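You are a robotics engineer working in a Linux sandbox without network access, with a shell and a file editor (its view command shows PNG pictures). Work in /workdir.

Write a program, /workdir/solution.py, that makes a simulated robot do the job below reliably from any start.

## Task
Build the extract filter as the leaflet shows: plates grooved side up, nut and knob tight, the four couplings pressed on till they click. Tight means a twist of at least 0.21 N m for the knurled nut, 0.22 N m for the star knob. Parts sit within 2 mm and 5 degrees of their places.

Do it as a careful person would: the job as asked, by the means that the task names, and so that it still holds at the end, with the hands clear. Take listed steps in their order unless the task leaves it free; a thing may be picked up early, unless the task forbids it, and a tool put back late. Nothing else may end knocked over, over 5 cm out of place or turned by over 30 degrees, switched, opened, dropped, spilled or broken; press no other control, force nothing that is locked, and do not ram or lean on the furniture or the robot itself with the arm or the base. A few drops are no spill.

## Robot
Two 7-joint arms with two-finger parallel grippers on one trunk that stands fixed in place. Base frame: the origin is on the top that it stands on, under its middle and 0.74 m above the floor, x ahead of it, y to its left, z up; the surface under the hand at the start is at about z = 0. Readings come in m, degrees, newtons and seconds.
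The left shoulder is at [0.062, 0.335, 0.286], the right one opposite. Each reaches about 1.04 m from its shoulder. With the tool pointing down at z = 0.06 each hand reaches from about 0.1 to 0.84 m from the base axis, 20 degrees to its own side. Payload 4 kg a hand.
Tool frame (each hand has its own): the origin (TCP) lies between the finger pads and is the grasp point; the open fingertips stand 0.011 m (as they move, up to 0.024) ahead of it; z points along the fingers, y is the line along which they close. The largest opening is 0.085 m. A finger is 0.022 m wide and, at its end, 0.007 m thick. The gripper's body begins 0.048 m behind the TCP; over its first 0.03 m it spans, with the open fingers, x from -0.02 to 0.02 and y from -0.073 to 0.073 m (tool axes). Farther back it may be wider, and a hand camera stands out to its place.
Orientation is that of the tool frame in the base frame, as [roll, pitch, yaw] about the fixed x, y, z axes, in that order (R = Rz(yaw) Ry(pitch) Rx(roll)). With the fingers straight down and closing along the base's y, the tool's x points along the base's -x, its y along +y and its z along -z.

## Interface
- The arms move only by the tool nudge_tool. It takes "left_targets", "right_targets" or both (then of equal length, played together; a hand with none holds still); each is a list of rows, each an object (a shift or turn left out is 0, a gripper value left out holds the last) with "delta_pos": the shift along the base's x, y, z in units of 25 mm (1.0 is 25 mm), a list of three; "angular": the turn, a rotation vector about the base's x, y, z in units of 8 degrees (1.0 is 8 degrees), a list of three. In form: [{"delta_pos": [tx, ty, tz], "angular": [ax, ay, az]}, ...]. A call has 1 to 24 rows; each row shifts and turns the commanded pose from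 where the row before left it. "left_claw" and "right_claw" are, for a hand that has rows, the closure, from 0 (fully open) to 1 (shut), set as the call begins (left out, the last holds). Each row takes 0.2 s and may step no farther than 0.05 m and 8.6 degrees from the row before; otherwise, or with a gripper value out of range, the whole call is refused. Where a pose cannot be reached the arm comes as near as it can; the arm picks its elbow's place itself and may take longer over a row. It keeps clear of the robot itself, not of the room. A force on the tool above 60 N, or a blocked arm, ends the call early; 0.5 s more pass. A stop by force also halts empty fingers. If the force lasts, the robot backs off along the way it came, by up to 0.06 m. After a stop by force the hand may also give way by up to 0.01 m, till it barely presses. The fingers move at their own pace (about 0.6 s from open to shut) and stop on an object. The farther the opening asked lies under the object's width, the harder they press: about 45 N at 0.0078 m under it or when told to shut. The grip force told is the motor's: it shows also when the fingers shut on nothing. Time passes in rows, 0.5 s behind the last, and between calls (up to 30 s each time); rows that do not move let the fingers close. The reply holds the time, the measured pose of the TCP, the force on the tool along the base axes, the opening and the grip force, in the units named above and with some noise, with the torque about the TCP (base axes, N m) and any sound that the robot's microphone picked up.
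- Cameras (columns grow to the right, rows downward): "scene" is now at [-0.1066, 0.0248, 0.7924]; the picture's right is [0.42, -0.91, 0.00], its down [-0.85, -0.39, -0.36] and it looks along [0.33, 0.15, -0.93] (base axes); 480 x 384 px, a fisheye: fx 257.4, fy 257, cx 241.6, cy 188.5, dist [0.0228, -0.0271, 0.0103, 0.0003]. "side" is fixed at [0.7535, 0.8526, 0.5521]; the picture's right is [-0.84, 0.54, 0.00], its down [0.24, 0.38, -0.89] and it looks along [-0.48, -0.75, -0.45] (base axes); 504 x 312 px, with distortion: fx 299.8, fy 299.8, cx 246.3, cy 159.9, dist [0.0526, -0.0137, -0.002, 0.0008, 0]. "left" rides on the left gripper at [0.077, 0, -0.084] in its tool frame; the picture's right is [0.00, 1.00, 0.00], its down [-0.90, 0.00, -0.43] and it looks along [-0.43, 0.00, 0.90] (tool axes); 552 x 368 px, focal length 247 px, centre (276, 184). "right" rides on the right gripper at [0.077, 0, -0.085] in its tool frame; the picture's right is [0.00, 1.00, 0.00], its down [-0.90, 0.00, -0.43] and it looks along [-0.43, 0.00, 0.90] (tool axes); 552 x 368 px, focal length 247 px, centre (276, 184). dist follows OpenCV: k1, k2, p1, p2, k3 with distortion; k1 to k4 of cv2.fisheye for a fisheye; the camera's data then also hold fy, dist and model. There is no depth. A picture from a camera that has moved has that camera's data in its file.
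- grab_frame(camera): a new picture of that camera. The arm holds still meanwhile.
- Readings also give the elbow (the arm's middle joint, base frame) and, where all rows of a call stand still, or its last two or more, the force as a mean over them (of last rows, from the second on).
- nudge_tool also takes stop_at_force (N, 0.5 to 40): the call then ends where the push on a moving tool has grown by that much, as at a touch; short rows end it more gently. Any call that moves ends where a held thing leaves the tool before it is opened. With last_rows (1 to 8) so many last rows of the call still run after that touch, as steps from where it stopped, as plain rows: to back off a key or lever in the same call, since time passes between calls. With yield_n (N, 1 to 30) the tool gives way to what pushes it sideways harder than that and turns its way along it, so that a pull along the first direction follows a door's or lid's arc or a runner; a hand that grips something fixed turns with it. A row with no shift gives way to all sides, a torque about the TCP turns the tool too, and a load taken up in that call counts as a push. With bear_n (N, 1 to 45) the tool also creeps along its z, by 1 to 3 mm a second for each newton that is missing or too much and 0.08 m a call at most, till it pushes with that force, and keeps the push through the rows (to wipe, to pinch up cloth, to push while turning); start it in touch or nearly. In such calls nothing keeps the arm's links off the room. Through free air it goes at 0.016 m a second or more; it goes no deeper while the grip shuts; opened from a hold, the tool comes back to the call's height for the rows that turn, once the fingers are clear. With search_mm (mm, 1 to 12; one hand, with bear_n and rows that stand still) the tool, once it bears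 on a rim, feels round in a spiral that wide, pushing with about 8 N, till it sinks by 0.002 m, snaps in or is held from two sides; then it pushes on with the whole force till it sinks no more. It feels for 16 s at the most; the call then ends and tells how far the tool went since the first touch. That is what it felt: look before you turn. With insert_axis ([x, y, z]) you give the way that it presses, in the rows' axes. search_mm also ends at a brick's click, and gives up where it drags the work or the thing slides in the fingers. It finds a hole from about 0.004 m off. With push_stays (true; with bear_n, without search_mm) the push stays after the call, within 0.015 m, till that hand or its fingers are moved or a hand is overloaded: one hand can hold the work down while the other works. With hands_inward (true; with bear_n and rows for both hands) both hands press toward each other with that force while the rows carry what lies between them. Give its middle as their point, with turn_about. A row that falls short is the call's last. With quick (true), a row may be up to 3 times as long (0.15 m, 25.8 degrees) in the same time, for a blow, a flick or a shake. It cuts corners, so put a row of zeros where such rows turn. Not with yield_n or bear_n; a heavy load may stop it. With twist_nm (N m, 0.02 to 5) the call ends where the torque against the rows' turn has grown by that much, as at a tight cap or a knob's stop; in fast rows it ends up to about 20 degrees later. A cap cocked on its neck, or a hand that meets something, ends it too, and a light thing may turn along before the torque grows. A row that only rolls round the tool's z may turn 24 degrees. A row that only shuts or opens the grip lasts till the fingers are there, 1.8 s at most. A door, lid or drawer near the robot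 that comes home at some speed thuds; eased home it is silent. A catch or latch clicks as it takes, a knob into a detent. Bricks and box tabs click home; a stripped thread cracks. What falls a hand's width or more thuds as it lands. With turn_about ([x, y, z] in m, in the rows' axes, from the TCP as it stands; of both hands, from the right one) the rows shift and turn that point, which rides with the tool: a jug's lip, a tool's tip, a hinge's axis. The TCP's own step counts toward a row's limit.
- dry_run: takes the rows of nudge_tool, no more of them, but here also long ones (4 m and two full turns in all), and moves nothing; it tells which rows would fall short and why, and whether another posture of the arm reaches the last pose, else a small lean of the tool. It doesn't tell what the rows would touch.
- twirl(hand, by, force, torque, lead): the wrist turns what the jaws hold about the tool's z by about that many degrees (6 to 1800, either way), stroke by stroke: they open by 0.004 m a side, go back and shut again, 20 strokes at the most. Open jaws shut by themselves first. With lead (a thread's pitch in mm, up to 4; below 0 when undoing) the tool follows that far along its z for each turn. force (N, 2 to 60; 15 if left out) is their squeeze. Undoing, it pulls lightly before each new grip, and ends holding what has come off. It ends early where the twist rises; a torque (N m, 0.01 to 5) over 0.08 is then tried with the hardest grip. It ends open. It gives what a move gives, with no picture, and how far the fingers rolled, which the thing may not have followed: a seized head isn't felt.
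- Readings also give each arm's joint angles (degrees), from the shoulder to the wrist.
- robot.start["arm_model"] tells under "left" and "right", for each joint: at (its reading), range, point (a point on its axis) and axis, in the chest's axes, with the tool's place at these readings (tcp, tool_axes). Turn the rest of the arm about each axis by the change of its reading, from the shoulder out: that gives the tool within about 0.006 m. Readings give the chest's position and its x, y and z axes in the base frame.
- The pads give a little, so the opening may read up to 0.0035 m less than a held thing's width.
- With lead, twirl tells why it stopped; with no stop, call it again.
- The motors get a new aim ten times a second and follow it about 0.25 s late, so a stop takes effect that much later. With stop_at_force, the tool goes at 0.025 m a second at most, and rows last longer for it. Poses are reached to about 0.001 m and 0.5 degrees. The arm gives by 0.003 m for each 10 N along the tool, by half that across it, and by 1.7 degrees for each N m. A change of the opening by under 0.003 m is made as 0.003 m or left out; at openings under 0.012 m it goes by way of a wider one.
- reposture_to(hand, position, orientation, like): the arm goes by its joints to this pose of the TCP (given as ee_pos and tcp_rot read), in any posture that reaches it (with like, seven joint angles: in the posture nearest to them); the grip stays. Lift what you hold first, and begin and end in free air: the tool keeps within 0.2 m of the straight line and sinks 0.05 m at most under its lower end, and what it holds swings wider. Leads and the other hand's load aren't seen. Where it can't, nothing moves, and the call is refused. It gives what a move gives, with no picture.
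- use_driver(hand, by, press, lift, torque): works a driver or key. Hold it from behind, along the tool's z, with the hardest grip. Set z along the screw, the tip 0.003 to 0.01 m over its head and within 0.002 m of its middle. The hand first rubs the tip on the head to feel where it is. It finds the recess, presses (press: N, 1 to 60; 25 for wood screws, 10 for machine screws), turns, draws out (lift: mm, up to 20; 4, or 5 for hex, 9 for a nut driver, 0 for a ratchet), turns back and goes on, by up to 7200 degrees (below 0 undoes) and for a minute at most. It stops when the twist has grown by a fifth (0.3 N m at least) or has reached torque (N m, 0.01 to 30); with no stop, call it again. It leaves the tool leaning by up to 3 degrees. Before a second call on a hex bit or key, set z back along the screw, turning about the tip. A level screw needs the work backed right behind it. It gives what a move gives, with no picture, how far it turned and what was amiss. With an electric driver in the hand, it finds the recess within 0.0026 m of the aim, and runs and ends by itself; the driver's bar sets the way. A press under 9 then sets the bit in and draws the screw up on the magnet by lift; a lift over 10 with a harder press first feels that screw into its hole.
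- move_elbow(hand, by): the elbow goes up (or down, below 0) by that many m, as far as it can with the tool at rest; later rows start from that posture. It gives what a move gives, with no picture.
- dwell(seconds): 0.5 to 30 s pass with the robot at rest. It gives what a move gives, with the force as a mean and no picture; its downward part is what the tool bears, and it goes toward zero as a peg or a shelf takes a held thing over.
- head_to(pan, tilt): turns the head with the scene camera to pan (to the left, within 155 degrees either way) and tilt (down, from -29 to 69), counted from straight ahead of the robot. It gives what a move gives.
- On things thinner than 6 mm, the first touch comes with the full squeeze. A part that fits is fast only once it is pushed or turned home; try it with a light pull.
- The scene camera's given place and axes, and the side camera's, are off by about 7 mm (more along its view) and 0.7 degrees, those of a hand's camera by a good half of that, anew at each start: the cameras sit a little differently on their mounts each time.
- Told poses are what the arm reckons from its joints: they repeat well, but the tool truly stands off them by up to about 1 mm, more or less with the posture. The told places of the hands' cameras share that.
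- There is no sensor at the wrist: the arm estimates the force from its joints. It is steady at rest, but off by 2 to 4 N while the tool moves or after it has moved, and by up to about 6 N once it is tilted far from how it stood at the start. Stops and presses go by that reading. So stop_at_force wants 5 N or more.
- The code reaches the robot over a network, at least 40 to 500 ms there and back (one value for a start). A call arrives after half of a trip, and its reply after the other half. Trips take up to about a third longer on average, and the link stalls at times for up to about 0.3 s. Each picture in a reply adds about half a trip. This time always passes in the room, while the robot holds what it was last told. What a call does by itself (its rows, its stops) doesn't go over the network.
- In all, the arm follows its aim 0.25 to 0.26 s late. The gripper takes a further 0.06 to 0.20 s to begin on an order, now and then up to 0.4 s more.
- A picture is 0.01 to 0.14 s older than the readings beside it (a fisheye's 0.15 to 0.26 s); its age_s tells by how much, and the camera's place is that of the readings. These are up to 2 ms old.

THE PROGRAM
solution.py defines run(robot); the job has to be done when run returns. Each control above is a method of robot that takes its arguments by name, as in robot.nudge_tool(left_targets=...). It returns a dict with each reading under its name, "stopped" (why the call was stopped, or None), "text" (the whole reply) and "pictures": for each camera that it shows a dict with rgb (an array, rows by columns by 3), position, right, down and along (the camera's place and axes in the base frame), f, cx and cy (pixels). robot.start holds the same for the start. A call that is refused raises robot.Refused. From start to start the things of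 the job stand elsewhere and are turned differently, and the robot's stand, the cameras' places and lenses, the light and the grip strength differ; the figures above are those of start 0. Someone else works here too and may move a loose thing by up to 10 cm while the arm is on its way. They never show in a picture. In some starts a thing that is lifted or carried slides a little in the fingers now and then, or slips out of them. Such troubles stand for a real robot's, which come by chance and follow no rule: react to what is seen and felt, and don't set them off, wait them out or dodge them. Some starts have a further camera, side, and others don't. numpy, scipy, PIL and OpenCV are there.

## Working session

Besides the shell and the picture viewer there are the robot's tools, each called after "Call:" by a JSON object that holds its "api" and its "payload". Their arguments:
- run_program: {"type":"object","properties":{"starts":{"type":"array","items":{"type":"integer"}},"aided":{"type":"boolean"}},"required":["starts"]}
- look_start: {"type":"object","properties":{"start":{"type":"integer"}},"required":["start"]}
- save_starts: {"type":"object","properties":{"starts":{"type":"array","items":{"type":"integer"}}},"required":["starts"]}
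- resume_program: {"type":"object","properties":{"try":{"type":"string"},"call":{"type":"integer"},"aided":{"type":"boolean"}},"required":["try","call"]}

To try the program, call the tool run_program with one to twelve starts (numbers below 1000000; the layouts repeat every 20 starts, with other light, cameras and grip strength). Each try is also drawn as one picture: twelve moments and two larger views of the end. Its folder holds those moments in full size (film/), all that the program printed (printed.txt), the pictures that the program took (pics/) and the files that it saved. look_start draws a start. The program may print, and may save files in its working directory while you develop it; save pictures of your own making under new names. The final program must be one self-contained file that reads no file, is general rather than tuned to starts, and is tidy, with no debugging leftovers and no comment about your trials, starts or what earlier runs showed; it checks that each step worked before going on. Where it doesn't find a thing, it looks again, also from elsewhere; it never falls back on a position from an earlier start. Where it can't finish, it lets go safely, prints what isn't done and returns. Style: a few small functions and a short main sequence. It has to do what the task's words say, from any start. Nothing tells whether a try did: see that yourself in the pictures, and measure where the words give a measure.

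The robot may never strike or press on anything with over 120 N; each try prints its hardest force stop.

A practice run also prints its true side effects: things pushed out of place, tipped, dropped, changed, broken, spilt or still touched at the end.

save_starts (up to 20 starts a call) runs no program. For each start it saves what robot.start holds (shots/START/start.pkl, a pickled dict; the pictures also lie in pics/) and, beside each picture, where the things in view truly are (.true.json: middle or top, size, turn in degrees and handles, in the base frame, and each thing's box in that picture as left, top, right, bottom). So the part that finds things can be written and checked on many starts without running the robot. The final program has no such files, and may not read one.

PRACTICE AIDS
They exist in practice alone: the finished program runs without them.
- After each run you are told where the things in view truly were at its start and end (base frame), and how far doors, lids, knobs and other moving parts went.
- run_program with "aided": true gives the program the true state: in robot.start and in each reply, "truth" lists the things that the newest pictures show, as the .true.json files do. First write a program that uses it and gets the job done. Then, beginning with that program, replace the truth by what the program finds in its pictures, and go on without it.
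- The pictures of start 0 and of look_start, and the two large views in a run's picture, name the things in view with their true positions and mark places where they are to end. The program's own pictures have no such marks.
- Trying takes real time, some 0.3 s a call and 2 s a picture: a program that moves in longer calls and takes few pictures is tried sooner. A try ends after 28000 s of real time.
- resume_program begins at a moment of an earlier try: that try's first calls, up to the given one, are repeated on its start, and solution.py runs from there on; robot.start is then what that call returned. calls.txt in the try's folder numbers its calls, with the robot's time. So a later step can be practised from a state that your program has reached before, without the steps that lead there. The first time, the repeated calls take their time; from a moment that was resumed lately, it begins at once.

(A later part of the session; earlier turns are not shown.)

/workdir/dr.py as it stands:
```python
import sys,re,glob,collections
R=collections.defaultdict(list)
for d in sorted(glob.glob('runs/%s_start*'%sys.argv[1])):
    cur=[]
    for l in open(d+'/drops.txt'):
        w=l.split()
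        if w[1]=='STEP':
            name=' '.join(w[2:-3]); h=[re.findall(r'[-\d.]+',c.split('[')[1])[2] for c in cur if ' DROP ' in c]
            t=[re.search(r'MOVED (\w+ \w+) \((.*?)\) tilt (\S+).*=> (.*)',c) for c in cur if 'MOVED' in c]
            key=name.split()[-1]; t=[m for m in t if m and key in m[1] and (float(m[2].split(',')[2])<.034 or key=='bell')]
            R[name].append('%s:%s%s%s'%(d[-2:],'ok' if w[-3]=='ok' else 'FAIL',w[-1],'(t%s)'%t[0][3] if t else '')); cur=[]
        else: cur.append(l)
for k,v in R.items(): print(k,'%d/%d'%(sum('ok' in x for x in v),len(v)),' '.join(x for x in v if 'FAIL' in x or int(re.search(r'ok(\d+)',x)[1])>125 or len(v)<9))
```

Call:
{"api": "run_program", "payload": {"starts": [41,43,45,46,47,49,50,52,54,56,57,58], "aided": true}}

```text
start 41: the program ran to its end; ended at 3114 s after 1308 calls; force stops 0; side effects: none; picture: runs/037_start41/film.png
truly, at the start (base frame, m): outlet plate middle [0.045, -0.197, 0.005], turned 16.0 degrees; filter pad middle [0.178, 0.371, 0.019], turned -74.0 degrees; inlet plate middle [0.201, -0.156, 0.005], turned 92.0 degrees; filter pad middle [0.201, 0.286, 0.019], turned -74.0 degrees; outlet plate middle [0.242, -0.354, 0.005], turned 63.0 degrees; filter pad middle [0.225, 0.201, 0.019], turned -74.0 degrees; inlet plate middle [0.392, 0.06, 0.005], turned -126.0 degrees; filter pad middle [0.266, 0.35, 0.019], turned -74.0 degrees; outlet plate middle [0.486, -0.375, 0.005], turned 66.0 degrees; filter pad middle [0.29, 0.265, 0.019], turned -74.0 degrees; pressure disc middle [0.351, -0.372, 0.005], turned -15.0 degrees; filter bell middle [0.378, -0.203, 0.068], turned -64.0 degrees; sealing washer middle [0.334, -0.282, 0.004], turned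 -111.0 degrees; knurled nut middle [0.156, -0.034, 0.007], turned -18.0 degrees; star knob middle [0.406, -0.05, 0.013], turned 179.0 degrees; inlet tail middle [0.532, 0.452, 0.011], turned -49.0 degrees
truly, at the end (base frame, m): outlet plate middle [0.289, 0.01, 0.041], turned 38.0 degrees; filter pad middle [0.29, 0.01, 0.104], turned -66.0 degrees; inlet plate middle [0.29, 0.01, 0.083], turned -118.0 degrees; filter pad middle [0.29, 0.01, 0.076], turned -82.0 degrees; outlet plate middle [0.29, 0.01, 0.097], turned 14.0 degrees; filter pad middle [0.29, 0.01, 0.048], turned -97.0 degrees; inlet plate middle [0.29, 0.01, 0.055], turned -86.0 degrees; filter pad middle [0.29, 0.01, 0.09], turned -66.0 degrees; outlet plate middle [0.291, 0.01, 0.069], turned -65.0 degrees; filter pad middle [0.29, 0.01, 0.062], turned -75.0 degrees; pressure disc middle [0.29, 0.01, 0.111], turned -126.0 degrees; filter bell middle [0.29, 0.01, 0.096], turned 32.0 degrees; sealing washer middle [0.29, 0.01, 0.167], turned -72.0 degrees; knurled nut middle [0.29, 0.01, 0.123], turned -30.0 degrees; star knob middle [0.29, 0.01, 0.184], turned 127.0 degrees; inlet tail middle [0.29, 0.135, 0.056], turned 69.0 degrees

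start 43: the program ran to its end; ended at 2956 s after 1117 calls; force stops 0; side effects: none; picture: runs/037_start43/film.png
truly, at the start (base frame, m): outlet plate middle [0.121, 0.217, 0.005], turned -8.0 degrees; filter pad middle [0.202, 0.556, 0.019], turned -93.0 degrees; inlet plate middle [0.118, 0.078, 0.005], turned -163.0 degrees; filter pad middle [0.196, 0.468, 0.019], turned -93.0 degrees; outlet plate middle [0.19, -0.318, 0.005], turned 42.0 degrees; filter pad middle [0.191, 0.38, 0.019], turned -93.0 degrees; inlet plate middle [0.009, -0.094, 0.005], turned -82.0 degrees; filter pad middle [0.279, 0.507, 0.019], turned -93.0 degrees; outlet plate middle [0.376, -0.004, 0.005], turned 70.0 degrees; filter pad middle [0.273, 0.419, 0.019], turned -93.0 degrees; pressure disc middle [0.273, -0.216, 0.005], turned -128.0 degrees; filter bell middle [0.333, -0.313, 0.068], turned 92.0 degrees; sealing washer middle [0.301, -0.059, 0.004], turned 64.0 degrees; knurled nut middle [0.343, 0.118, 0.007], turned 2.0 degrees; star knob middle [0.227, -0.084, 0.013], turned 34.0 degrees; inlet tail middle [0.016, 0.447, 0.011], turned -51.0 degrees
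truly, at the end (base frame, m): outlet plate middle [0.24, 0.16, 0.069], turned 22.0 degrees; filter pad middle [0.24, 0.16, 0.104], turned 44.0 degrees; inlet plate middle [0.24, 0.159, 0.055], turned -163.0 degrees; filter pad middle [0.24, 0.16, 0.076], turned -53.0 degrees; outlet plate middle [0.24, 0.159, 0.097], turned 139.0 degrees; filter pad middle [0.24, 0.16, 0.048], turned -70.0 degrees; inlet plate middle [0.24, 0.16, 0.083], turned -142.0 degrees; filter pad middle [0.24, 0.16, 0.09], turned -42.0 degrees; outlet plate middle [0.24, 0.159, 0.041], turned -61.0 degrees; filter pad middle [0.24, 0.16, 0.062], turned -55.0 degrees; pressure disc middle [0.24, 0.16, 0.111], turned 93.0 degrees; filter bell middle [0.24, 0.161, 0.096], turned 116.0 degrees; sealing washer middle [0.24, 0.16, 0.167], turned 82.0 degrees; knurled nut middle [0.24, 0.16, 0.123], turned 62.0 degrees; star knob middle [0.24, 0.16, 0.184], turned 118.0 degrees; inlet tail middle [0.241, 0.284, 0.057], turned 59.0 degrees

start 45: the program ran to its end; ended at 5383 s after 2279 calls; force stops 0; side effects: df knob on the floor; picture: runs/037_start45/film.png
truly, at the start (base frame, m): outlet plate middle [0.186, 0.008, 0.005], turned -174.0 degrees; filter pad middle [0.246, 0.395, 0.019], turned -91.0 degrees; inlet plate middle [0.538, -0.261, 0.005], turned 78.0 degrees; filter pad middle [0.244, 0.307, 0.019], turned -91.0 degrees; outlet plate middle [0.596, -0.394, 0.005], turned 21.0 degrees; filter pad middle [0.243, 0.219, 0.019], turned -91.0 degrees; inlet plate middle [0.196, -0.342, 0.005], turned 136.0 degrees; filter pad middle [0.325, 0.349, 0.019], turned -91.0 degrees; outlet plate middle [0.397, -0.316, 0.005], turned 171.0 degrees;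 filter pad middle [0.323, 0.261, 0.019], turned -91.0 degrees; pressure disc middle [0.185, -0.488, 0.005], turned 161.0 degrees; filter bell middle [0.416, -0.132, 0.068], turned -113.0 degrees; sealing washer middle [0.284, -0.167, 0.004], turned -89.0 degrees; knurled nut middle [0.428, -0.024, 0.007], turned 142.0 degrees; star knob middle [0.22, -0.164, 0.013], turned -13.0 degrees; inlet tail middle [0.552, 0.279, 0.011], turned 106.0 degrees
truly, at the end (base frame, m): outlet plate middle [0.29, 0.01, 0.097], turned -55.0 degrees; filter pad middle [0.29, 0.01, 0.104], turned -62.0 degrees; inlet plate middle [0.29, 0.009, 0.055], turned 127.0 degrees; filter pad middle [0.29, 0.01, 0.076], turned -83.0 degrees; outlet plate middle [0.29, 0.01, 0.041], turned 20.0 degrees; filter pad middle [0.29, 0.01, 0.048], turned -92.0 degrees; inlet plate middle [0.29, 0.01, 0.083], turned 123.0 degrees; filter pad middle [0.29, 0.011, 0.09], turned -65.0 degrees; outlet plate middle [0.29, 0.01, 0.069], turned 39.0 degrees; filter pad middle [0.289, 0.01, 0.062], turned -70.0 degrees; pressure disc middle [0.29, 0.011, 0.111], turned 122.0 degrees; filter bell middle [0.291, 0.01, 0.096], turned -18.0 degrees; knurled nut middle [0.29, 0.01, 0.123], turned 104.0 degrees; star knob middle [0.193, -0.392, -0.727], turned -123.0 degrees; inlet tail middle [0.29, 0.135, 0.056], turned 68.0 degrees; pressure gauge middle [0.29, 0.085, 0.053], turned -96.0 degrees

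start 46: the program ran to its end; ended at 3632 s after 1524 calls; force stops 0; side effects: none; picture: runs/037_start46/film.png
truly, at the start (base frame, m): outlet plate middle [0.197, -0.211, 0.005], turned 132.0 degrees; filter pad middle [0.186, 0.404, 0.019], turned -96.0 degrees; filter pad middle [0.177, 0.317, 0.019], turned -96.0 degrees; outlet plate middle [0.578, -0.38, 0.005], turned -60.0 degrees; filter pad middle [0.168, 0.229, 0.019], turned -96.0 degrees; inlet plate middle [0.423, 0.009, 0.005], turned -36.0 degrees; filter pad middle [0.261, 0.352, 0.019], turned -96.0 degrees; outlet plate middle [0.059, -0.214, 0.005], turned -65.0 degrees; filter pad middle [0.252, 0.265, 0.019], turned -96.0 degrees; pressure disc middle [0.362, -0.493, 0.005], turned 123.0 degrees; filter bell middle [0.316, -0.205, 0.068], turned 19.0 degrees; sealing washer middle [0.414, -0.273, 0.004], turned -139.0 degrees; knurled nut middle [0.442, -0.075, 0.007], turned 18.0 degrees; star knob middle [0.333, -0.381, 0.013], turned 154.0 degrees; inlet tail middle [0.413, 0.147, 0.011], turned 97.0 degrees; pressure gauge middle [0.447, 0.406, 0.021], turned -48.0 degrees
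truly, at the end (base frame, m): outlet plate middle [0.29, 0.01, 0.097], turned 176.0 degrees; filter pad middle [0.29, 0.01, 0.104], turned -65.0 degrees; inlet plate middle [0.29, 0.01, 0.083], turned -23.0 degrees; filter pad middle [0.291, 0.01, 0.076], turned -96.0 degrees; outlet plate middle [0.29, 0.01, 0.069], turned 161.0 degrees; filter pad middle [0.29, 0.01, 0.048], turned -106.0 degrees; inlet plate middle [0.291, 0.01, 0.055], turned -177.0 degrees; filter pad middle [0.29, 0.01, 0.09], turned -75.0 degrees; outlet plate middle [0.29, 0.01, 0.041], turned -75.0 degrees; filter pad middle [0.291, 0.01, 0.062], turned -87.0 degrees; pressure disc middle [0.29, 0.01, 0.11], turned 59.0 degrees; filter bell middle [0.29, 0.01, 0.096], turned 82.0 degrees; sealing washer middle [0.29, 0.01, 0.167], turned -91.0 degrees; knurled nut middle [0.29, 0.01, 0.122], turned -166.0 degrees; star knob middle [0.29, 0.01, 0.184], turned 118.0 degrees; inlet tail middle [0.291, 0.135, 0.056], turned 39.0 degrees

start 47: the program ran to its end; ended at 5503 s after 2379 calls; force stops 0; side effects: none; picture: runs/037_start47/film.png
truly, at the start (base frame, m): outlet plate middle [0.166, -0.026, 0.005], turned 137.0 degrees; filter pad middle [0.227, 0.376, 0.019], turned -64.0 degrees; inlet plate middle [0.131, -0.152, 0.005], turned -103.0 degrees; filter pad middle [0.265, 0.297, 0.019], turned -64.0 degrees; outlet plate middle [0.215, -0.348, 0.005], turned 32.0 degrees; filter pad middle [0.303, 0.218, 0.019], turned -64.0 degrees; inlet plate middle [0.476, -0.363, 0.005], turned -104.0 degrees; filter pad middle [0.318, 0.371, 0.019], turned -64.0 degrees; outlet plate middle [0.184, -0.502, 0.005], turned 9.0 degrees; filter pad middle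 [0.356, 0.292, 0.019], turned -64.0 degrees; pressure disc middle [0.313, -0.215, 0.005], turned 156.0 degrees; filter bell middle [0.35, -0.338, 0.068], turned -96.0 degrees; sealing washer middle [0.362, 0.003, 0.004], turned 128.0 degrees; knurled nut middle [0.45, -0.074, 0.007], turned 86.0 degrees; star knob middle [0.016, -0.104, 0.013], turned 39.0 degrees; inlet tail middle [0.433, 0.009, 0.011], turned 69.0 degrees
truly, at the end (base frame, m): outlet plate middle [0.29, 0.01, 0.069], turned -173.0 degrees; filter pad middle [0.266, -0.09, 0.035], turned 3.0 degrees; inlet plate middle [0.29, 0.01, 0.055], turned -74.0 degrees; filter pad middle [0.29, 0.01, 0.075], turned -56.0 degrees; outlet plate middle [0.289, 0.01, 0.041], turned -160.0 degrees; filter pad middle [0.291, 0.01, 0.048], turned -64.0 degrees; inlet plate middle [0.291, 0.01, 0.082], turned 146.0 degrees; filter pad middle [0.291, 0.01, 0.089], turned -27.0 degrees; outlet plate middle [0.29, 0.01, 0.096], turned -41.0 degrees; filter pad middle [0.29, 0.011, 0.062], turned -33.0 degrees; pressure disc middle [0.29, 0.01, 0.106], turned 134.0 degrees; filter bell middle [0.291, 0.01, 0.096], turned -139.0 degrees; sealing washer middle [0.29, 0.01, 0.167], turned 157.0 degrees; knurled nut middle [0.29, 0.01, 0.123], turned 13.0 degrees; star knob middle [0.29, 0.01, 0.184], turned 97.0 degrees; inlet tail middle [0.29, 0.135, 0.056], turned 31.0 degrees

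start 49: the program ran to its end; ended at 3931 s after 1812 calls; force stops 0; side effects: none; picture: runs/037_start49/film.png
truly, at the start (base frame, m): outlet plate middle [0.415, 0.016, 0.005], turned -155.0 degrees; filter pad middle [0.224, 0.495, 0.019], turned -94.0 degrees; inlet plate middle [0.275, -0.086, 0.005], turned -139.0 degrees; filter pad middle [0.218, 0.407, 0.019], turned -94.0 degrees; outlet plate middle [0.582, -0.145, 0.005], turned 38.0 degrees; filter pad middle [0.211, 0.319, 0.019], turned -94.0 degrees; inlet plate middle [0.134, 0.117, 0.005], turned 165.0 degrees; filter pad middle [0.301, 0.445, 0.019], turned -94.0 degrees; outlet plate middle [0.471, -0.198, 0.005], turned -92.0 degrees; filter pad middle [0.294, 0.357, 0.019], turned -94.0 degrees; pressure disc middle [0.469, -0.405, 0.005], turned -40.0 degrees; filter bell middle [0.355, -0.239, 0.068], turned 6.0 degrees; sealing washer middle [0.031, -0.126, 0.004], turned -46.0 degrees; knurled nut middle [0.416, -0.102, 0.007], turned 101.0 degrees; star knob middle [0.09, -0.224, 0.013], turned -167.0 degrees; inlet tail middle [0.222, 0.592, 0.011], turned 87.0 degrees
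truly, at the end (base frame, m): outlet plate middle [0.29, 0.11, 0.069], turned 63.0 degrees; filter pad middle [0.29, 0.11, 0.104], turned -60.0 degrees; inlet plate middle [0.29, 0.11, 0.083], turned -133.0 degrees; filter pad middle [0.29, 0.11, 0.076], turned -61.0 degrees; outlet plate middle [0.29, 0.11, 0.041], turned 88.0 degrees; filter pad middle [0.29, 0.11, 0.048], turned -89.0 degrees; inlet plate middle [0.29, 0.11, 0.055], turned 120.0 degrees; filter pad middle [0.29, 0.11, 0.09], turned -44.0 degrees; outlet plate middle [0.29, 0.11, 0.097], turned 157.0 degrees; filter pad middle [0.29, 0.11, 0.062], turned -65.0 degrees; pressure disc middle [0.289, 0.11, 0.111], turned -130.0 degrees; filter bell middle [0.291, 0.11, 0.096], turned -147.0 degrees; sealing washer middle [0.29, 0.11, 0.167], turned 36.0 degrees; knurled nut middle [0.29, 0.11, 0.123], turned 6.0 degrees; star knob middle [0.022, -0.247, 0.013], turned 175.0 degrees; inlet tail middle [0.29, 0.235, 0.056], turned 69.0 degrees

start 50: the program ran to its end; ended at 4409 s after 2006 calls; force stops 0; side effects: none; picture: runs/037_start50/film.png
truly, at the start (base frame, m): outlet plate middle [0.147, 0.141, 0.005], turned -35.0 degrees; filter pad middle [0.235, 0.513, 0.019], turned -90.0 degrees; inlet plate middle [0.096, -0.094, 0.005], turned -170.0 degrees; filter pad middle [0.235, 0.425, 0.019], turned -90.0 degrees; outlet plate middle [0.411, -0.106, 0.005], turned 95.0 degrees; filter pad middle [0.235, 0.337, 0.019], turned -90.0 degrees; inlet plate middle [0.383, -0.013, 0.005], turned -71.0 degrees; filter pad middle [0.315, 0.469, 0.019], turned -90.0 degrees; outlet plate middle [0.161, -0.233, 0.005], turned 9.0 degrees; filter pad middle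 [0.315, 0.381, 0.019], turned -90.0 degrees; pressure disc middle [0.42, -0.269, 0.005], turned 54.0 degrees; filter bell middle [0.182, 0.036, 0.068], turned 112.0 degrees; sealing washer middle [0.287, -0.124, 0.004], turned -98.0 degrees; knurled nut middle [0.387, 0.079, 0.007], turned -20.0 degrees; star knob middle [0.231, -0.094, 0.013], turned -5.0 degrees; inlet tail middle [0.456, 0.574, 0.011], turned -127.0 degrees
truly, at the end (base frame, m): outlet plate middle [0.29, 0.11, 0.069], turned -75.0 degrees; filter pad middle [0.29, 0.11, 0.104], turned -48.0 degrees; inlet plate middle [0.29, 0.111, 0.055], turned -110.0 degrees; filter pad middle [0.29, 0.11, 0.076], turned -60.0 degrees; outlet plate middle [0.29, 0.11, 0.041], turned 75.0 degrees; filter pad middle [0.29, 0.109, 0.048], turned -78.0 degrees; inlet plate middle [0.291, 0.11, 0.083], turned 28.0 degrees; filter pad middle [0.29, 0.11, 0.09], turned -49.0 degrees; outlet plate middle [0.291, 0.11, 0.097], turned 29.0 degrees; filter pad middle [0.29, 0.109, 0.062], turned -60.0 degrees; pressure disc middle [0.29, 0.11, 0.111], turned -66.0 degrees; filter bell middle [0.154, 0.16, 0.037], turned -92.0 degrees; knurled nut middle [0.29, 0.11, 0.123], turned 63.0 degrees; star knob middle [0.29, 0.11, 0.183], turned -71.0 degrees; inlet tail middle [0.29, 0.235, 0.056], turned 49.0 degrees; pressure gauge middle [0.29, 0.185, 0.053], turned -95.0 degrees

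start 52: the program ran to its end; ended at 2842 s after 1251 calls; force stops 0; side effects: none; picture: runs/037_start52/film.png
truly, at the start (base frame, m): outlet plate middle [0.438, -0.584, 0.005], turned -130.0 degrees; filter pad middle [0.197, 0.312, 0.019], turned -94.0 degrees; inlet plate middle [0.176, -0.375, 0.005], turned -89.0 degrees; filter pad middle [0.191, 0.224, 0.019], turned -94.0 degrees; outlet plate middle [0.023, -0.195, 0.005], turned -52.0 degrees; filter pad middle [0.186, 0.136, 0.019], turned -94.0 degrees; inlet plate middle [0.403, -0.136, 0.005], turned 154.0 degrees; filter pad middle [0.274, 0.263, 0.019], turned -94.0 degrees; outlet plate middle [0.328, -0.497, 0.005], turned -96.0 degrees; filter pad middle [0.268, 0.175, 0.019], turned -94.0 degrees; pressure disc middle [0.326, -0.274, 0.005], turned 12.0 degrees; filter bell middle [0.411, -0.4, 0.068], turned -15.0 degrees; sealing washer middle [0.507, -0.347, 0.004], turned 15.0 degrees; knurled nut middle [0.133, -0.492, 0.007], turned -162.0 degrees; star knob middle [0.538, -0.541, 0.013], turned 38.0 degrees; inlet tail middle [0.412, -0.043, 0.011], turned -101.0 degrees
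truly, at the end (base frame, m): outlet plate middle [0.29, -0.089, 0.069], turned -70.0 degrees; filter pad middle [0.29, -0.09, 0.104], turned 35.0 degrees; inlet plate middle [0.291, -0.09, 0.083], turned -111.0 degrees; filter pad middle [0.29, -0.089, 0.076], turned 28.0 degrees; outlet plate middle [0.29, -0.09, 0.041], turned -42.0 degrees; filter pad middle [0.29, -0.09, 0.048], turned 28.0 degrees; inlet plate middle [0.291, -0.09, 0.055], turned 104.0 degrees; filter pad middle [0.29, -0.09, 0.09], turned 46.0 degrees; outlet plate middle [0.29, -0.09, 0.097], turned -50.0 degrees; filter pad middle [0.29, -0.09, 0.062], turned 36.0 degrees; pressure disc middle [0.289, -0.09, 0.111], turned -127.0 degrees; filter bell middle [0.289, -0.09, 0.096], turned 153.0 degrees; knurled nut middle [0.29, -0.09, 0.123], turned -179.0 degrees; star knob middle [0.29, -0.09, 0.184], turned -96.0 degrees; inlet tail middle [0.29, 0.036, 0.057], turned 109.0 degrees; pressure gauge middle [0.29, -0.015, 0.053], turned -87.0 degrees

start 54: the program ran to its end; ended at 3688 s after 1561 calls; force stops 0; side effects: none; picture: runs/037_start54/film.png
truly, at the start (base frame, m): outlet plate middle [0.331, -0.047, 0.005], turned 150.0 degrees; filter pad middle [0.167, 0.371, 0.019], turned -87.0 degrees; inlet plate middle [0.188, -0.468, 0.005], turned -152.0 degrees; filter pad middle [0.171, 0.283, 0.019], turned -87.0 degrees; outlet plate middle [0.066, -0.205, 0.005], turned 159.0 degrees; filter pad middle [0.176, 0.195, 0.019], turned -87.0 degrees; inlet plate middle [0.352, -0.324, 0.005], turned -19.0 degrees; filter pad middle [0.249, 0.331, 0.019], turned -87.0 degrees; outlet plate middle [0.26, -0.328, 0.005], turned -121.0 degrees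; filter pad middle [0.254, 0.243, 0.019], turned -87.0 degrees; pressure disc middle [0.302, -0.432, 0.005], turned -97.0 degrees; filter bell middle [0.246, -0.227, 0.068], turned 79.0 degrees; sealing washer middle [0.172, -0.228, 0.004], turned 131.0 degrees; knurled nut middle [0.236, -0.564, 0.007], turned 0.0 degrees; star knob middle [0.351, -0.519, 0.013], turned -83.0 degrees; inlet tail middle [0.171, -0.093, 0.011], turned -132.0 degrees
truly, at the end (base frame, m): outlet plate middle [0.24, -0.04, 0.041], turned 111.0 degrees; filter pad middle [0.24, -0.04, 0.104], turned -64.0 degrees; inlet plate middle [0.24, -0.04, 0.083], turned 158.0 degrees; filter pad middle [0.24, -0.04, 0.076], turned -78.0 degrees; outlet plate middle [0.24, -0.04, 0.069], turned 141.0 degrees; filter pad middle [0.241, -0.04, 0.048], turned -86.0 degrees; inlet plate middle [0.24, -0.04, 0.055], turned -79.0 degrees; filter pad middle [0.24, -0.039, 0.09], turned -56.0 degrees; outlet plate middle [0.24, -0.04, 0.097], turned -174.0 degrees; filter pad middle [0.24, -0.04, 0.062], turned -78.0 degrees; pressure disc middle [0.239, -0.04, 0.111], turned -147.0 degrees; filter bell middle [0.24, -0.04, 0.096], turned -81.0 degrees; knurled nut middle [0.24, -0.04, 0.123], turned -80.0 degrees; star knob middle [0.24, -0.04, 0.184], turned 76.0 degrees; inlet tail middle [0.24, 0.085, 0.056], turned 46.0 degrees; pressure gauge middle [0.24, 0.035, 0.053], turned -83.0 degrees

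start 56: the program ran to its end; ended at 2976 s after 1298 calls; force stops 0; side effects: none; picture: runs/037_start56/film.png
truly, at the start (base frame, m): outlet plate middle [0.112, 0.127, 0.005], turned 3.0 degrees; filter pad middle [0.222, 0.544, 0.019], turned -103.0 degrees; inlet plate middle [0.263, -0.213, 0.005], turned -23.0 degrees; filter pad middle [0.203, 0.458, 0.019], turned -103.0 degrees; outlet plate middle [0.611, -0.2, 0.005], turned -82.0 degrees; filter pad middle [0.184, 0.372, 0.019], turned -103.0 degrees; inlet plate middle [0.42, -0.395, 0.005], turned 143.0 degrees; filter pad middle [0.291, 0.483, 0.019], turned -103.0 degrees; outlet plate middle [0.503, -0.169, 0.005], turned 84.0 degrees; filter pad middle [0.271, 0.398, 0.019], turned -103.0 degrees; pressure disc middle [0.405, -0.277, 0.005], turned 178.0 degrees; filter bell middle [0.406, 0.082, 0.068], turned -12.0 degrees; sealing washer middle [0.256, -0.375, 0.004], turned 90.0 degrees; knurled nut middle [0.212, -0.066, 0.007], turned -72.0 degrees; star knob middle [0.37, -0.162, 0.013], turned 36.0 degrees; inlet tail middle [0.218, 0.179, 0.011], turned -14.0 degrees
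truly, at the end (base frame, m): outlet plate middle [0.29, 0.11, 0.097], turned -96.0 degrees; filter pad middle [0.29, 0.11, 0.048], turned 37.0 degrees; inlet plate middle [0.29, 0.111, 0.055], turned -153.0 degrees; filter pad middle [0.29, 0.111, 0.09], turned 56.0 degrees; outlet plate middle [0.289, 0.11, 0.069], turned -22.0 degrees; filter pad middle [0.29, 0.109, 0.104], turned -143.0 degrees; inlet plate middle [0.29, 0.11, 0.083], turned -37.0 degrees; filter pad middle [0.29, 0.109, 0.062], turned 57.0 degrees; outlet plate middle [0.29, 0.11, 0.041], turned 123.0 degrees; filter pad middle [0.291, 0.11, 0.076], turned 175.0 degrees; pressure disc middle [0.29, 0.111, 0.111], turned 28.0 degrees; filter bell middle [0.29, 0.109, 0.096], turned -143.0 degrees; knurled nut middle [0.29, 0.11, 0.123], turned -76.0 degrees; star knob middle [0.29, 0.11, 0.184], turned 66.0 degrees; inlet tail middle [0.29, 0.235, 0.056], turned 55.0 degrees; pressure gauge middle [0.29, 0.185, 0.053], turned 69.0 degrees

start 57: the program ran to its end; ended at 5065 s after 2266 calls; force stops 0; side effects: none; picture: runs/037_start57/film.png
truly, at the start (base frame, m): outlet plate middle [0.199, -0.11, 0.005], turned -76.0 degrees; filter pad middle [0.235, 0.313, 0.019], turned -90.0 degrees; inlet plate middle [0.463, -0.366, 0.005], turned -84.0 degrees; filter pad middle [0.235, 0.225, 0.019], turned -90.0 degrees; outlet plate middle [0.207, -0.383, 0.005], turned -117.0 degrees; filter pad middle [0.235, 0.137, 0.019], turned -90.0 degrees; inlet plate middle [0.351, -0.57, 0.005], turned -101.0 degrees; filter pad middle [0.315, 0.269, 0.019], turned -90.0 degrees; outlet plate middle [0.489, -0.466, 0.005], turned 23.0 degrees; filter pad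 middle [0.315, 0.181, 0.019], turned -90.0 degrees; pressure disc middle [0.167, -0.493, 0.005], turned -119.0 degrees; filter bell middle [0.412, -0.278, 0.068], turned -87.0 degrees; sealing washer middle [0.385, -0.145, 0.004], turned -151.0 degrees; knurled nut middle [0.233, -0.306, 0.007], turned 137.0 degrees; star knob middle [0.303, -0.485, 0.013], turned 111.0 degrees; inlet tail middle [0.408, 0.282, 0.011], turned -160.0 degrees
truly, at the end (base frame, m): outlet plate middle [0.29, -0.09, 0.097], turned -16.0 degrees; filter pad middle [0.29, -0.09, 0.09], turned 53.0 degrees; inlet plate middle [0.29, -0.091, 0.055], turned 96.0 degrees; filter pad middle [0.29, -0.09, 0.062], turned 39.0 degrees; outlet plate middle [0.29, -0.091, 0.041], turned -145.0 degrees; filter pad middle [0.29, -0.09, 0.104], turned 164.0 degrees; inlet plate middle [0.29, -0.09, 0.083], turned -22.0 degrees; filter pad middle [0.29, -0.09, 0.076], turned 50.0 degrees; outlet plate middle [0.291, -0.09, 0.069], turned -93.0 degrees; filter pad middle [0.29, -0.089, 0.048], turned 50.0 degrees; pressure disc middle [0.289, -0.09, 0.111], turned -159.0 degrees; filter bell middle [0.517, -0.143, 0.036], turned 133.0 degrees; sealing washer middle [0.291, -0.09, 0.134], turned -178.0 degrees; knurled nut middle [0.29, -0.09, 0.123], turned 59.0 degrees; star knob middle [0.29, -0.09, 0.183], turned 129.0 degrees; inlet tail middle [0.29, 0.035, 0.056], turned 110.0 degrees

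start 58: the program ran to its end; ended at 4858 s after 2049 calls; force stops 0; side effects: none; picture: runs/037_start58/film.png
truly, at the start (base frame, m): outlet plate middle [0.219, -0.318, 0.005], turned 148.0 degrees; filter pad middle [0.189, 0.493, 0.019], turned -94.0 degrees; inlet plate middle [0.154, 0.057, 0.005], turned 68.0 degrees; filter pad middle [0.182, 0.405, 0.019], turned -94.0 degrees; outlet plate middle [0.028, -0.222, 0.005], turned -125.0 degrees; filter pad middle [0.175, 0.317, 0.019], turned -94.0 degrees; inlet plate middle [0.251, -0.152, 0.005], turned -179.0 degrees; filter pad middle [0.265, 0.443, 0.019], turned -94.0 degrees; outlet plate middle [0.117, -0.141, 0.005], turned 81.0 degrees; filter pad middle [0.258, 0.355, 0.019], turned -94.0 degrees; pressure disc middle [0.412, -0.264, 0.005], turned 172.0 degrees; filter bell middle [0.349, -0.033, 0.068], turned -9.0 degrees; sealing washer middle [0.473, -0.218, 0.004], turned -5.0 degrees; star knob middle [0.324, -0.281, 0.013], turned -142.0 degrees; inlet tail middle [0.371, 0.448, 0.011], turned 39.0 degrees; pressure gauge middle [0.487, 0.415, 0.021], turned 149.0 degrees
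truly, at the end (base frame, m): filter pad middle [0.24, 0.06, 0.066], turned 48.0 degrees; inlet plate middle [0.241, 0.06, 0.086], turned 38.0 degrees; filter pad middle [0.24, 0.06, 0.093], turned 19.0 degrees; outlet plate middle [0.241, 0.06, 0.1], turned 34.0 degrees; filter pad middle [0.24, 0.06, 0.048], turned -72.0 degrees; inlet plate middle [0.24, 0.06, 0.055], turned -162.0 degrees; filter pad middle [0.24, 0.06, 0.079], turned 77.0 degrees; filter pad middle [0.239, 0.06, 0.062], turned -58.0 degrees; pressure disc middle [0.241, 0.06, 0.11], turned -148.0 degrees; filter bell middle [0.24, 0.06, 0.096], turned 98.0 degrees; knurled nut middle [0.048, -0.426, 0.007], turned -11.0 degrees; star knob middle [0.24, 0.06, 0.184], turned 0.0 degrees; inlet tail middle [0.239, 0.185, 0.057], turned 30.0 degrees; pressure gauge middle [0.24, 0.135, 0.053], turned -118.0 degrees; drain cap middle [0.24, -0.015, 0.044], turned 55.0 degrees; outlet tail middle [0.24, -0.065, 0.056], turned 36.0 degrees
```

```bash
cd /workdir; python3 dr.py 037; for s in 47 58; do echo "== $s"; grep -a '!!!' runs/037_start$s/log.txt | head -12 | cut -c1-110; done; python3 tmp/st3.py 037 | head -6; cat runs/037_start*/log.txt | grep -a " elbow " | awk 'NR%150==1' | cut -c1-200 | sed -E 's/ +/ /g'; cat runs/037_start*/log.txt | grep -ac " elbow "
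```

```text
green plate 36/36 
filter pad 58/60 47:FAIL500 58:ok167 58:FAIL488
orange plate 24/24 
pressure disc 12/12 
knurled nut 11/12 45:ok289 46:ok160 47:ok222 49:ok474 54:ok226 56:ok131 58:FAIL279
bell 10/12 41:ok161 45:ok412 46:ok291 49:ok143 50:FAIL426 52:ok127 56:ok142 57:FAIL406
sealing washer 10/12 50:FAIL291 57:FAIL251
star knob 10/12 43:ok133 45:FAIL491 46:ok140 47:ok191 49:FAIL267 50:ok187 52:ok154 54:ok161 56:ok169 57:ok159 58:ok164
gauge 12/12 41:ok177 43:ok170 45:ok513 46:ok198 47:ok142 49:ok200 50:ok185 52:ok170 54:ok184 56:ok171 57:ok193 58:ok184
drain cap 10/12 41:ok225 46:ok195 47:FAIL526 50:ok223 52:ok143 54:ok375 57:FAIL484
red tail 12/12 
blue tail 8/12 47:FAIL330 49:FAIL257 50:FAIL225 56:ok129 57:FAIL225 58:ok135
== 47
284 !!! Setback: the filter pad is not in the fingers
382 !!! Setback: the fallen stray filter pad is out of reach
464 !!! Setback: no stray filter pad is to be seen
571 !!! Setback: the fallen stray filter pad is out of reach
620 !!! Setback: the fallen stray filter pad is out of reach
669 !!! Setback: the fallen stray filter pad is out of reach
716 !!! Setback: the fallen stray filter pad is out of reach
772 !!! Setback: the fallen stray filter pad is out of reach
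804 !!! Setback: test drop knurled nut
935 !!! Setback: the knurled nut is not in the fingers
1027 !!! Setback: test drop bell
1152 !!! Setback: test drop star knob
== 58
166 !!! Setback: the filter pad is not in its seat
478 !!! Setback: no stray filter pad is to be seen
520 !!! Setback: the left hand did not reach its place
576 !!! Setback: the fallen stray filter pad is out of reach
636 !!! Setback: the stray filter pad is not in the fingers
722 !!! Setback: the fallen stray filter pad is out of reach
780 !!! Setback: the hand did not get down to the stray filter pad
896 !!! Setback: no stray filter pad is to be seen
966 !!! Setback: the hand did not get down to the stray filter pad
1001 !!! Setback: test drop knurled nut
1038 !!! Setback: the right hand did not reach its place
1071 !!! Setback: the right hand did not reach its place
4476 elbow dev pct [0.04 0.1  0.16 0.19] room [0.013 0.042 0.064 0.115] elbow z [0.41 0.45 0.54] flipped 0.006
037:41 1276 l [0.133 0.013 0.019 0.463] [ 15.  65. -36.  81. -19.  64. 123.]
037:58 2015 r [0.037 0.014 0.016 0.553] [ 20.  51. -10.  99. -23.  74. 155.]
037:45 2245 l [0.061 0.017 0.022 0.47 ] [ 27.  64. -18.  71. -30.  80. 134.]
037:41 1182 l [0.106 0.032 0.04  0.455] [  22.   66.   37.   64.    6.   87. -126.]
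037:46 1491 l [0.113 0.036 0.039 0.466] [ 21.  65. -34.  74. -14.  72. 123.]
3 elbow r [ 78. -30. 83. 84. 21. 102. 102.] [ 95. -8. 132. 84. -0. 97. 132.] [-41. 7. -0. 83. -6. 97. 136.] 2.6s [0. 1. 0.] None
677 elbow l [ 16. 53. 59. 94. -38. 72. -107.] [ -1. 43. 27. 93. -15. 63. -128.] [ -18. 41. 0. 93. 4. 61. -145.] 2.0s [ 0. -0. 0.] None
565 elbow r [ 82. -35. 86. 78. 24. 104. 99.] [107. -13. 149. 77. -2. 99. 132.] [-47. 12. -0. 76. -8. 99. 136.] 2.9s [0. 0. 1.] None
44 elbow r [ 82. -32. 91. 78. 20. 102. 103.] [116. -13. 161. 77. -5. 99. 135.] [-47. 12. -0. 76. -9. 100. 135.] 3.1s [ 0. 0. -0.] None
564
```

```bash
cd /workdir; ls; wc -l src/*
```

```text
build.sh
crop.py
dev
dr.py
dv.py
geo.py
kn.py
lg.sh
lib0.py
lk.py
log.txt
mont.py
old
pics
runs
sh.sh
shots
slip.py
solution.py
src
src_021
src_022
src_028
src_031
src_033
src_034
src_035
src_037
start0
sub.py
tmp
  153 src/a_head.py
  285 src/b_vision.py
  246 src/c_motion.py
  213 src/d_place.py
  435 src/e_steps.py
 1332 total
```

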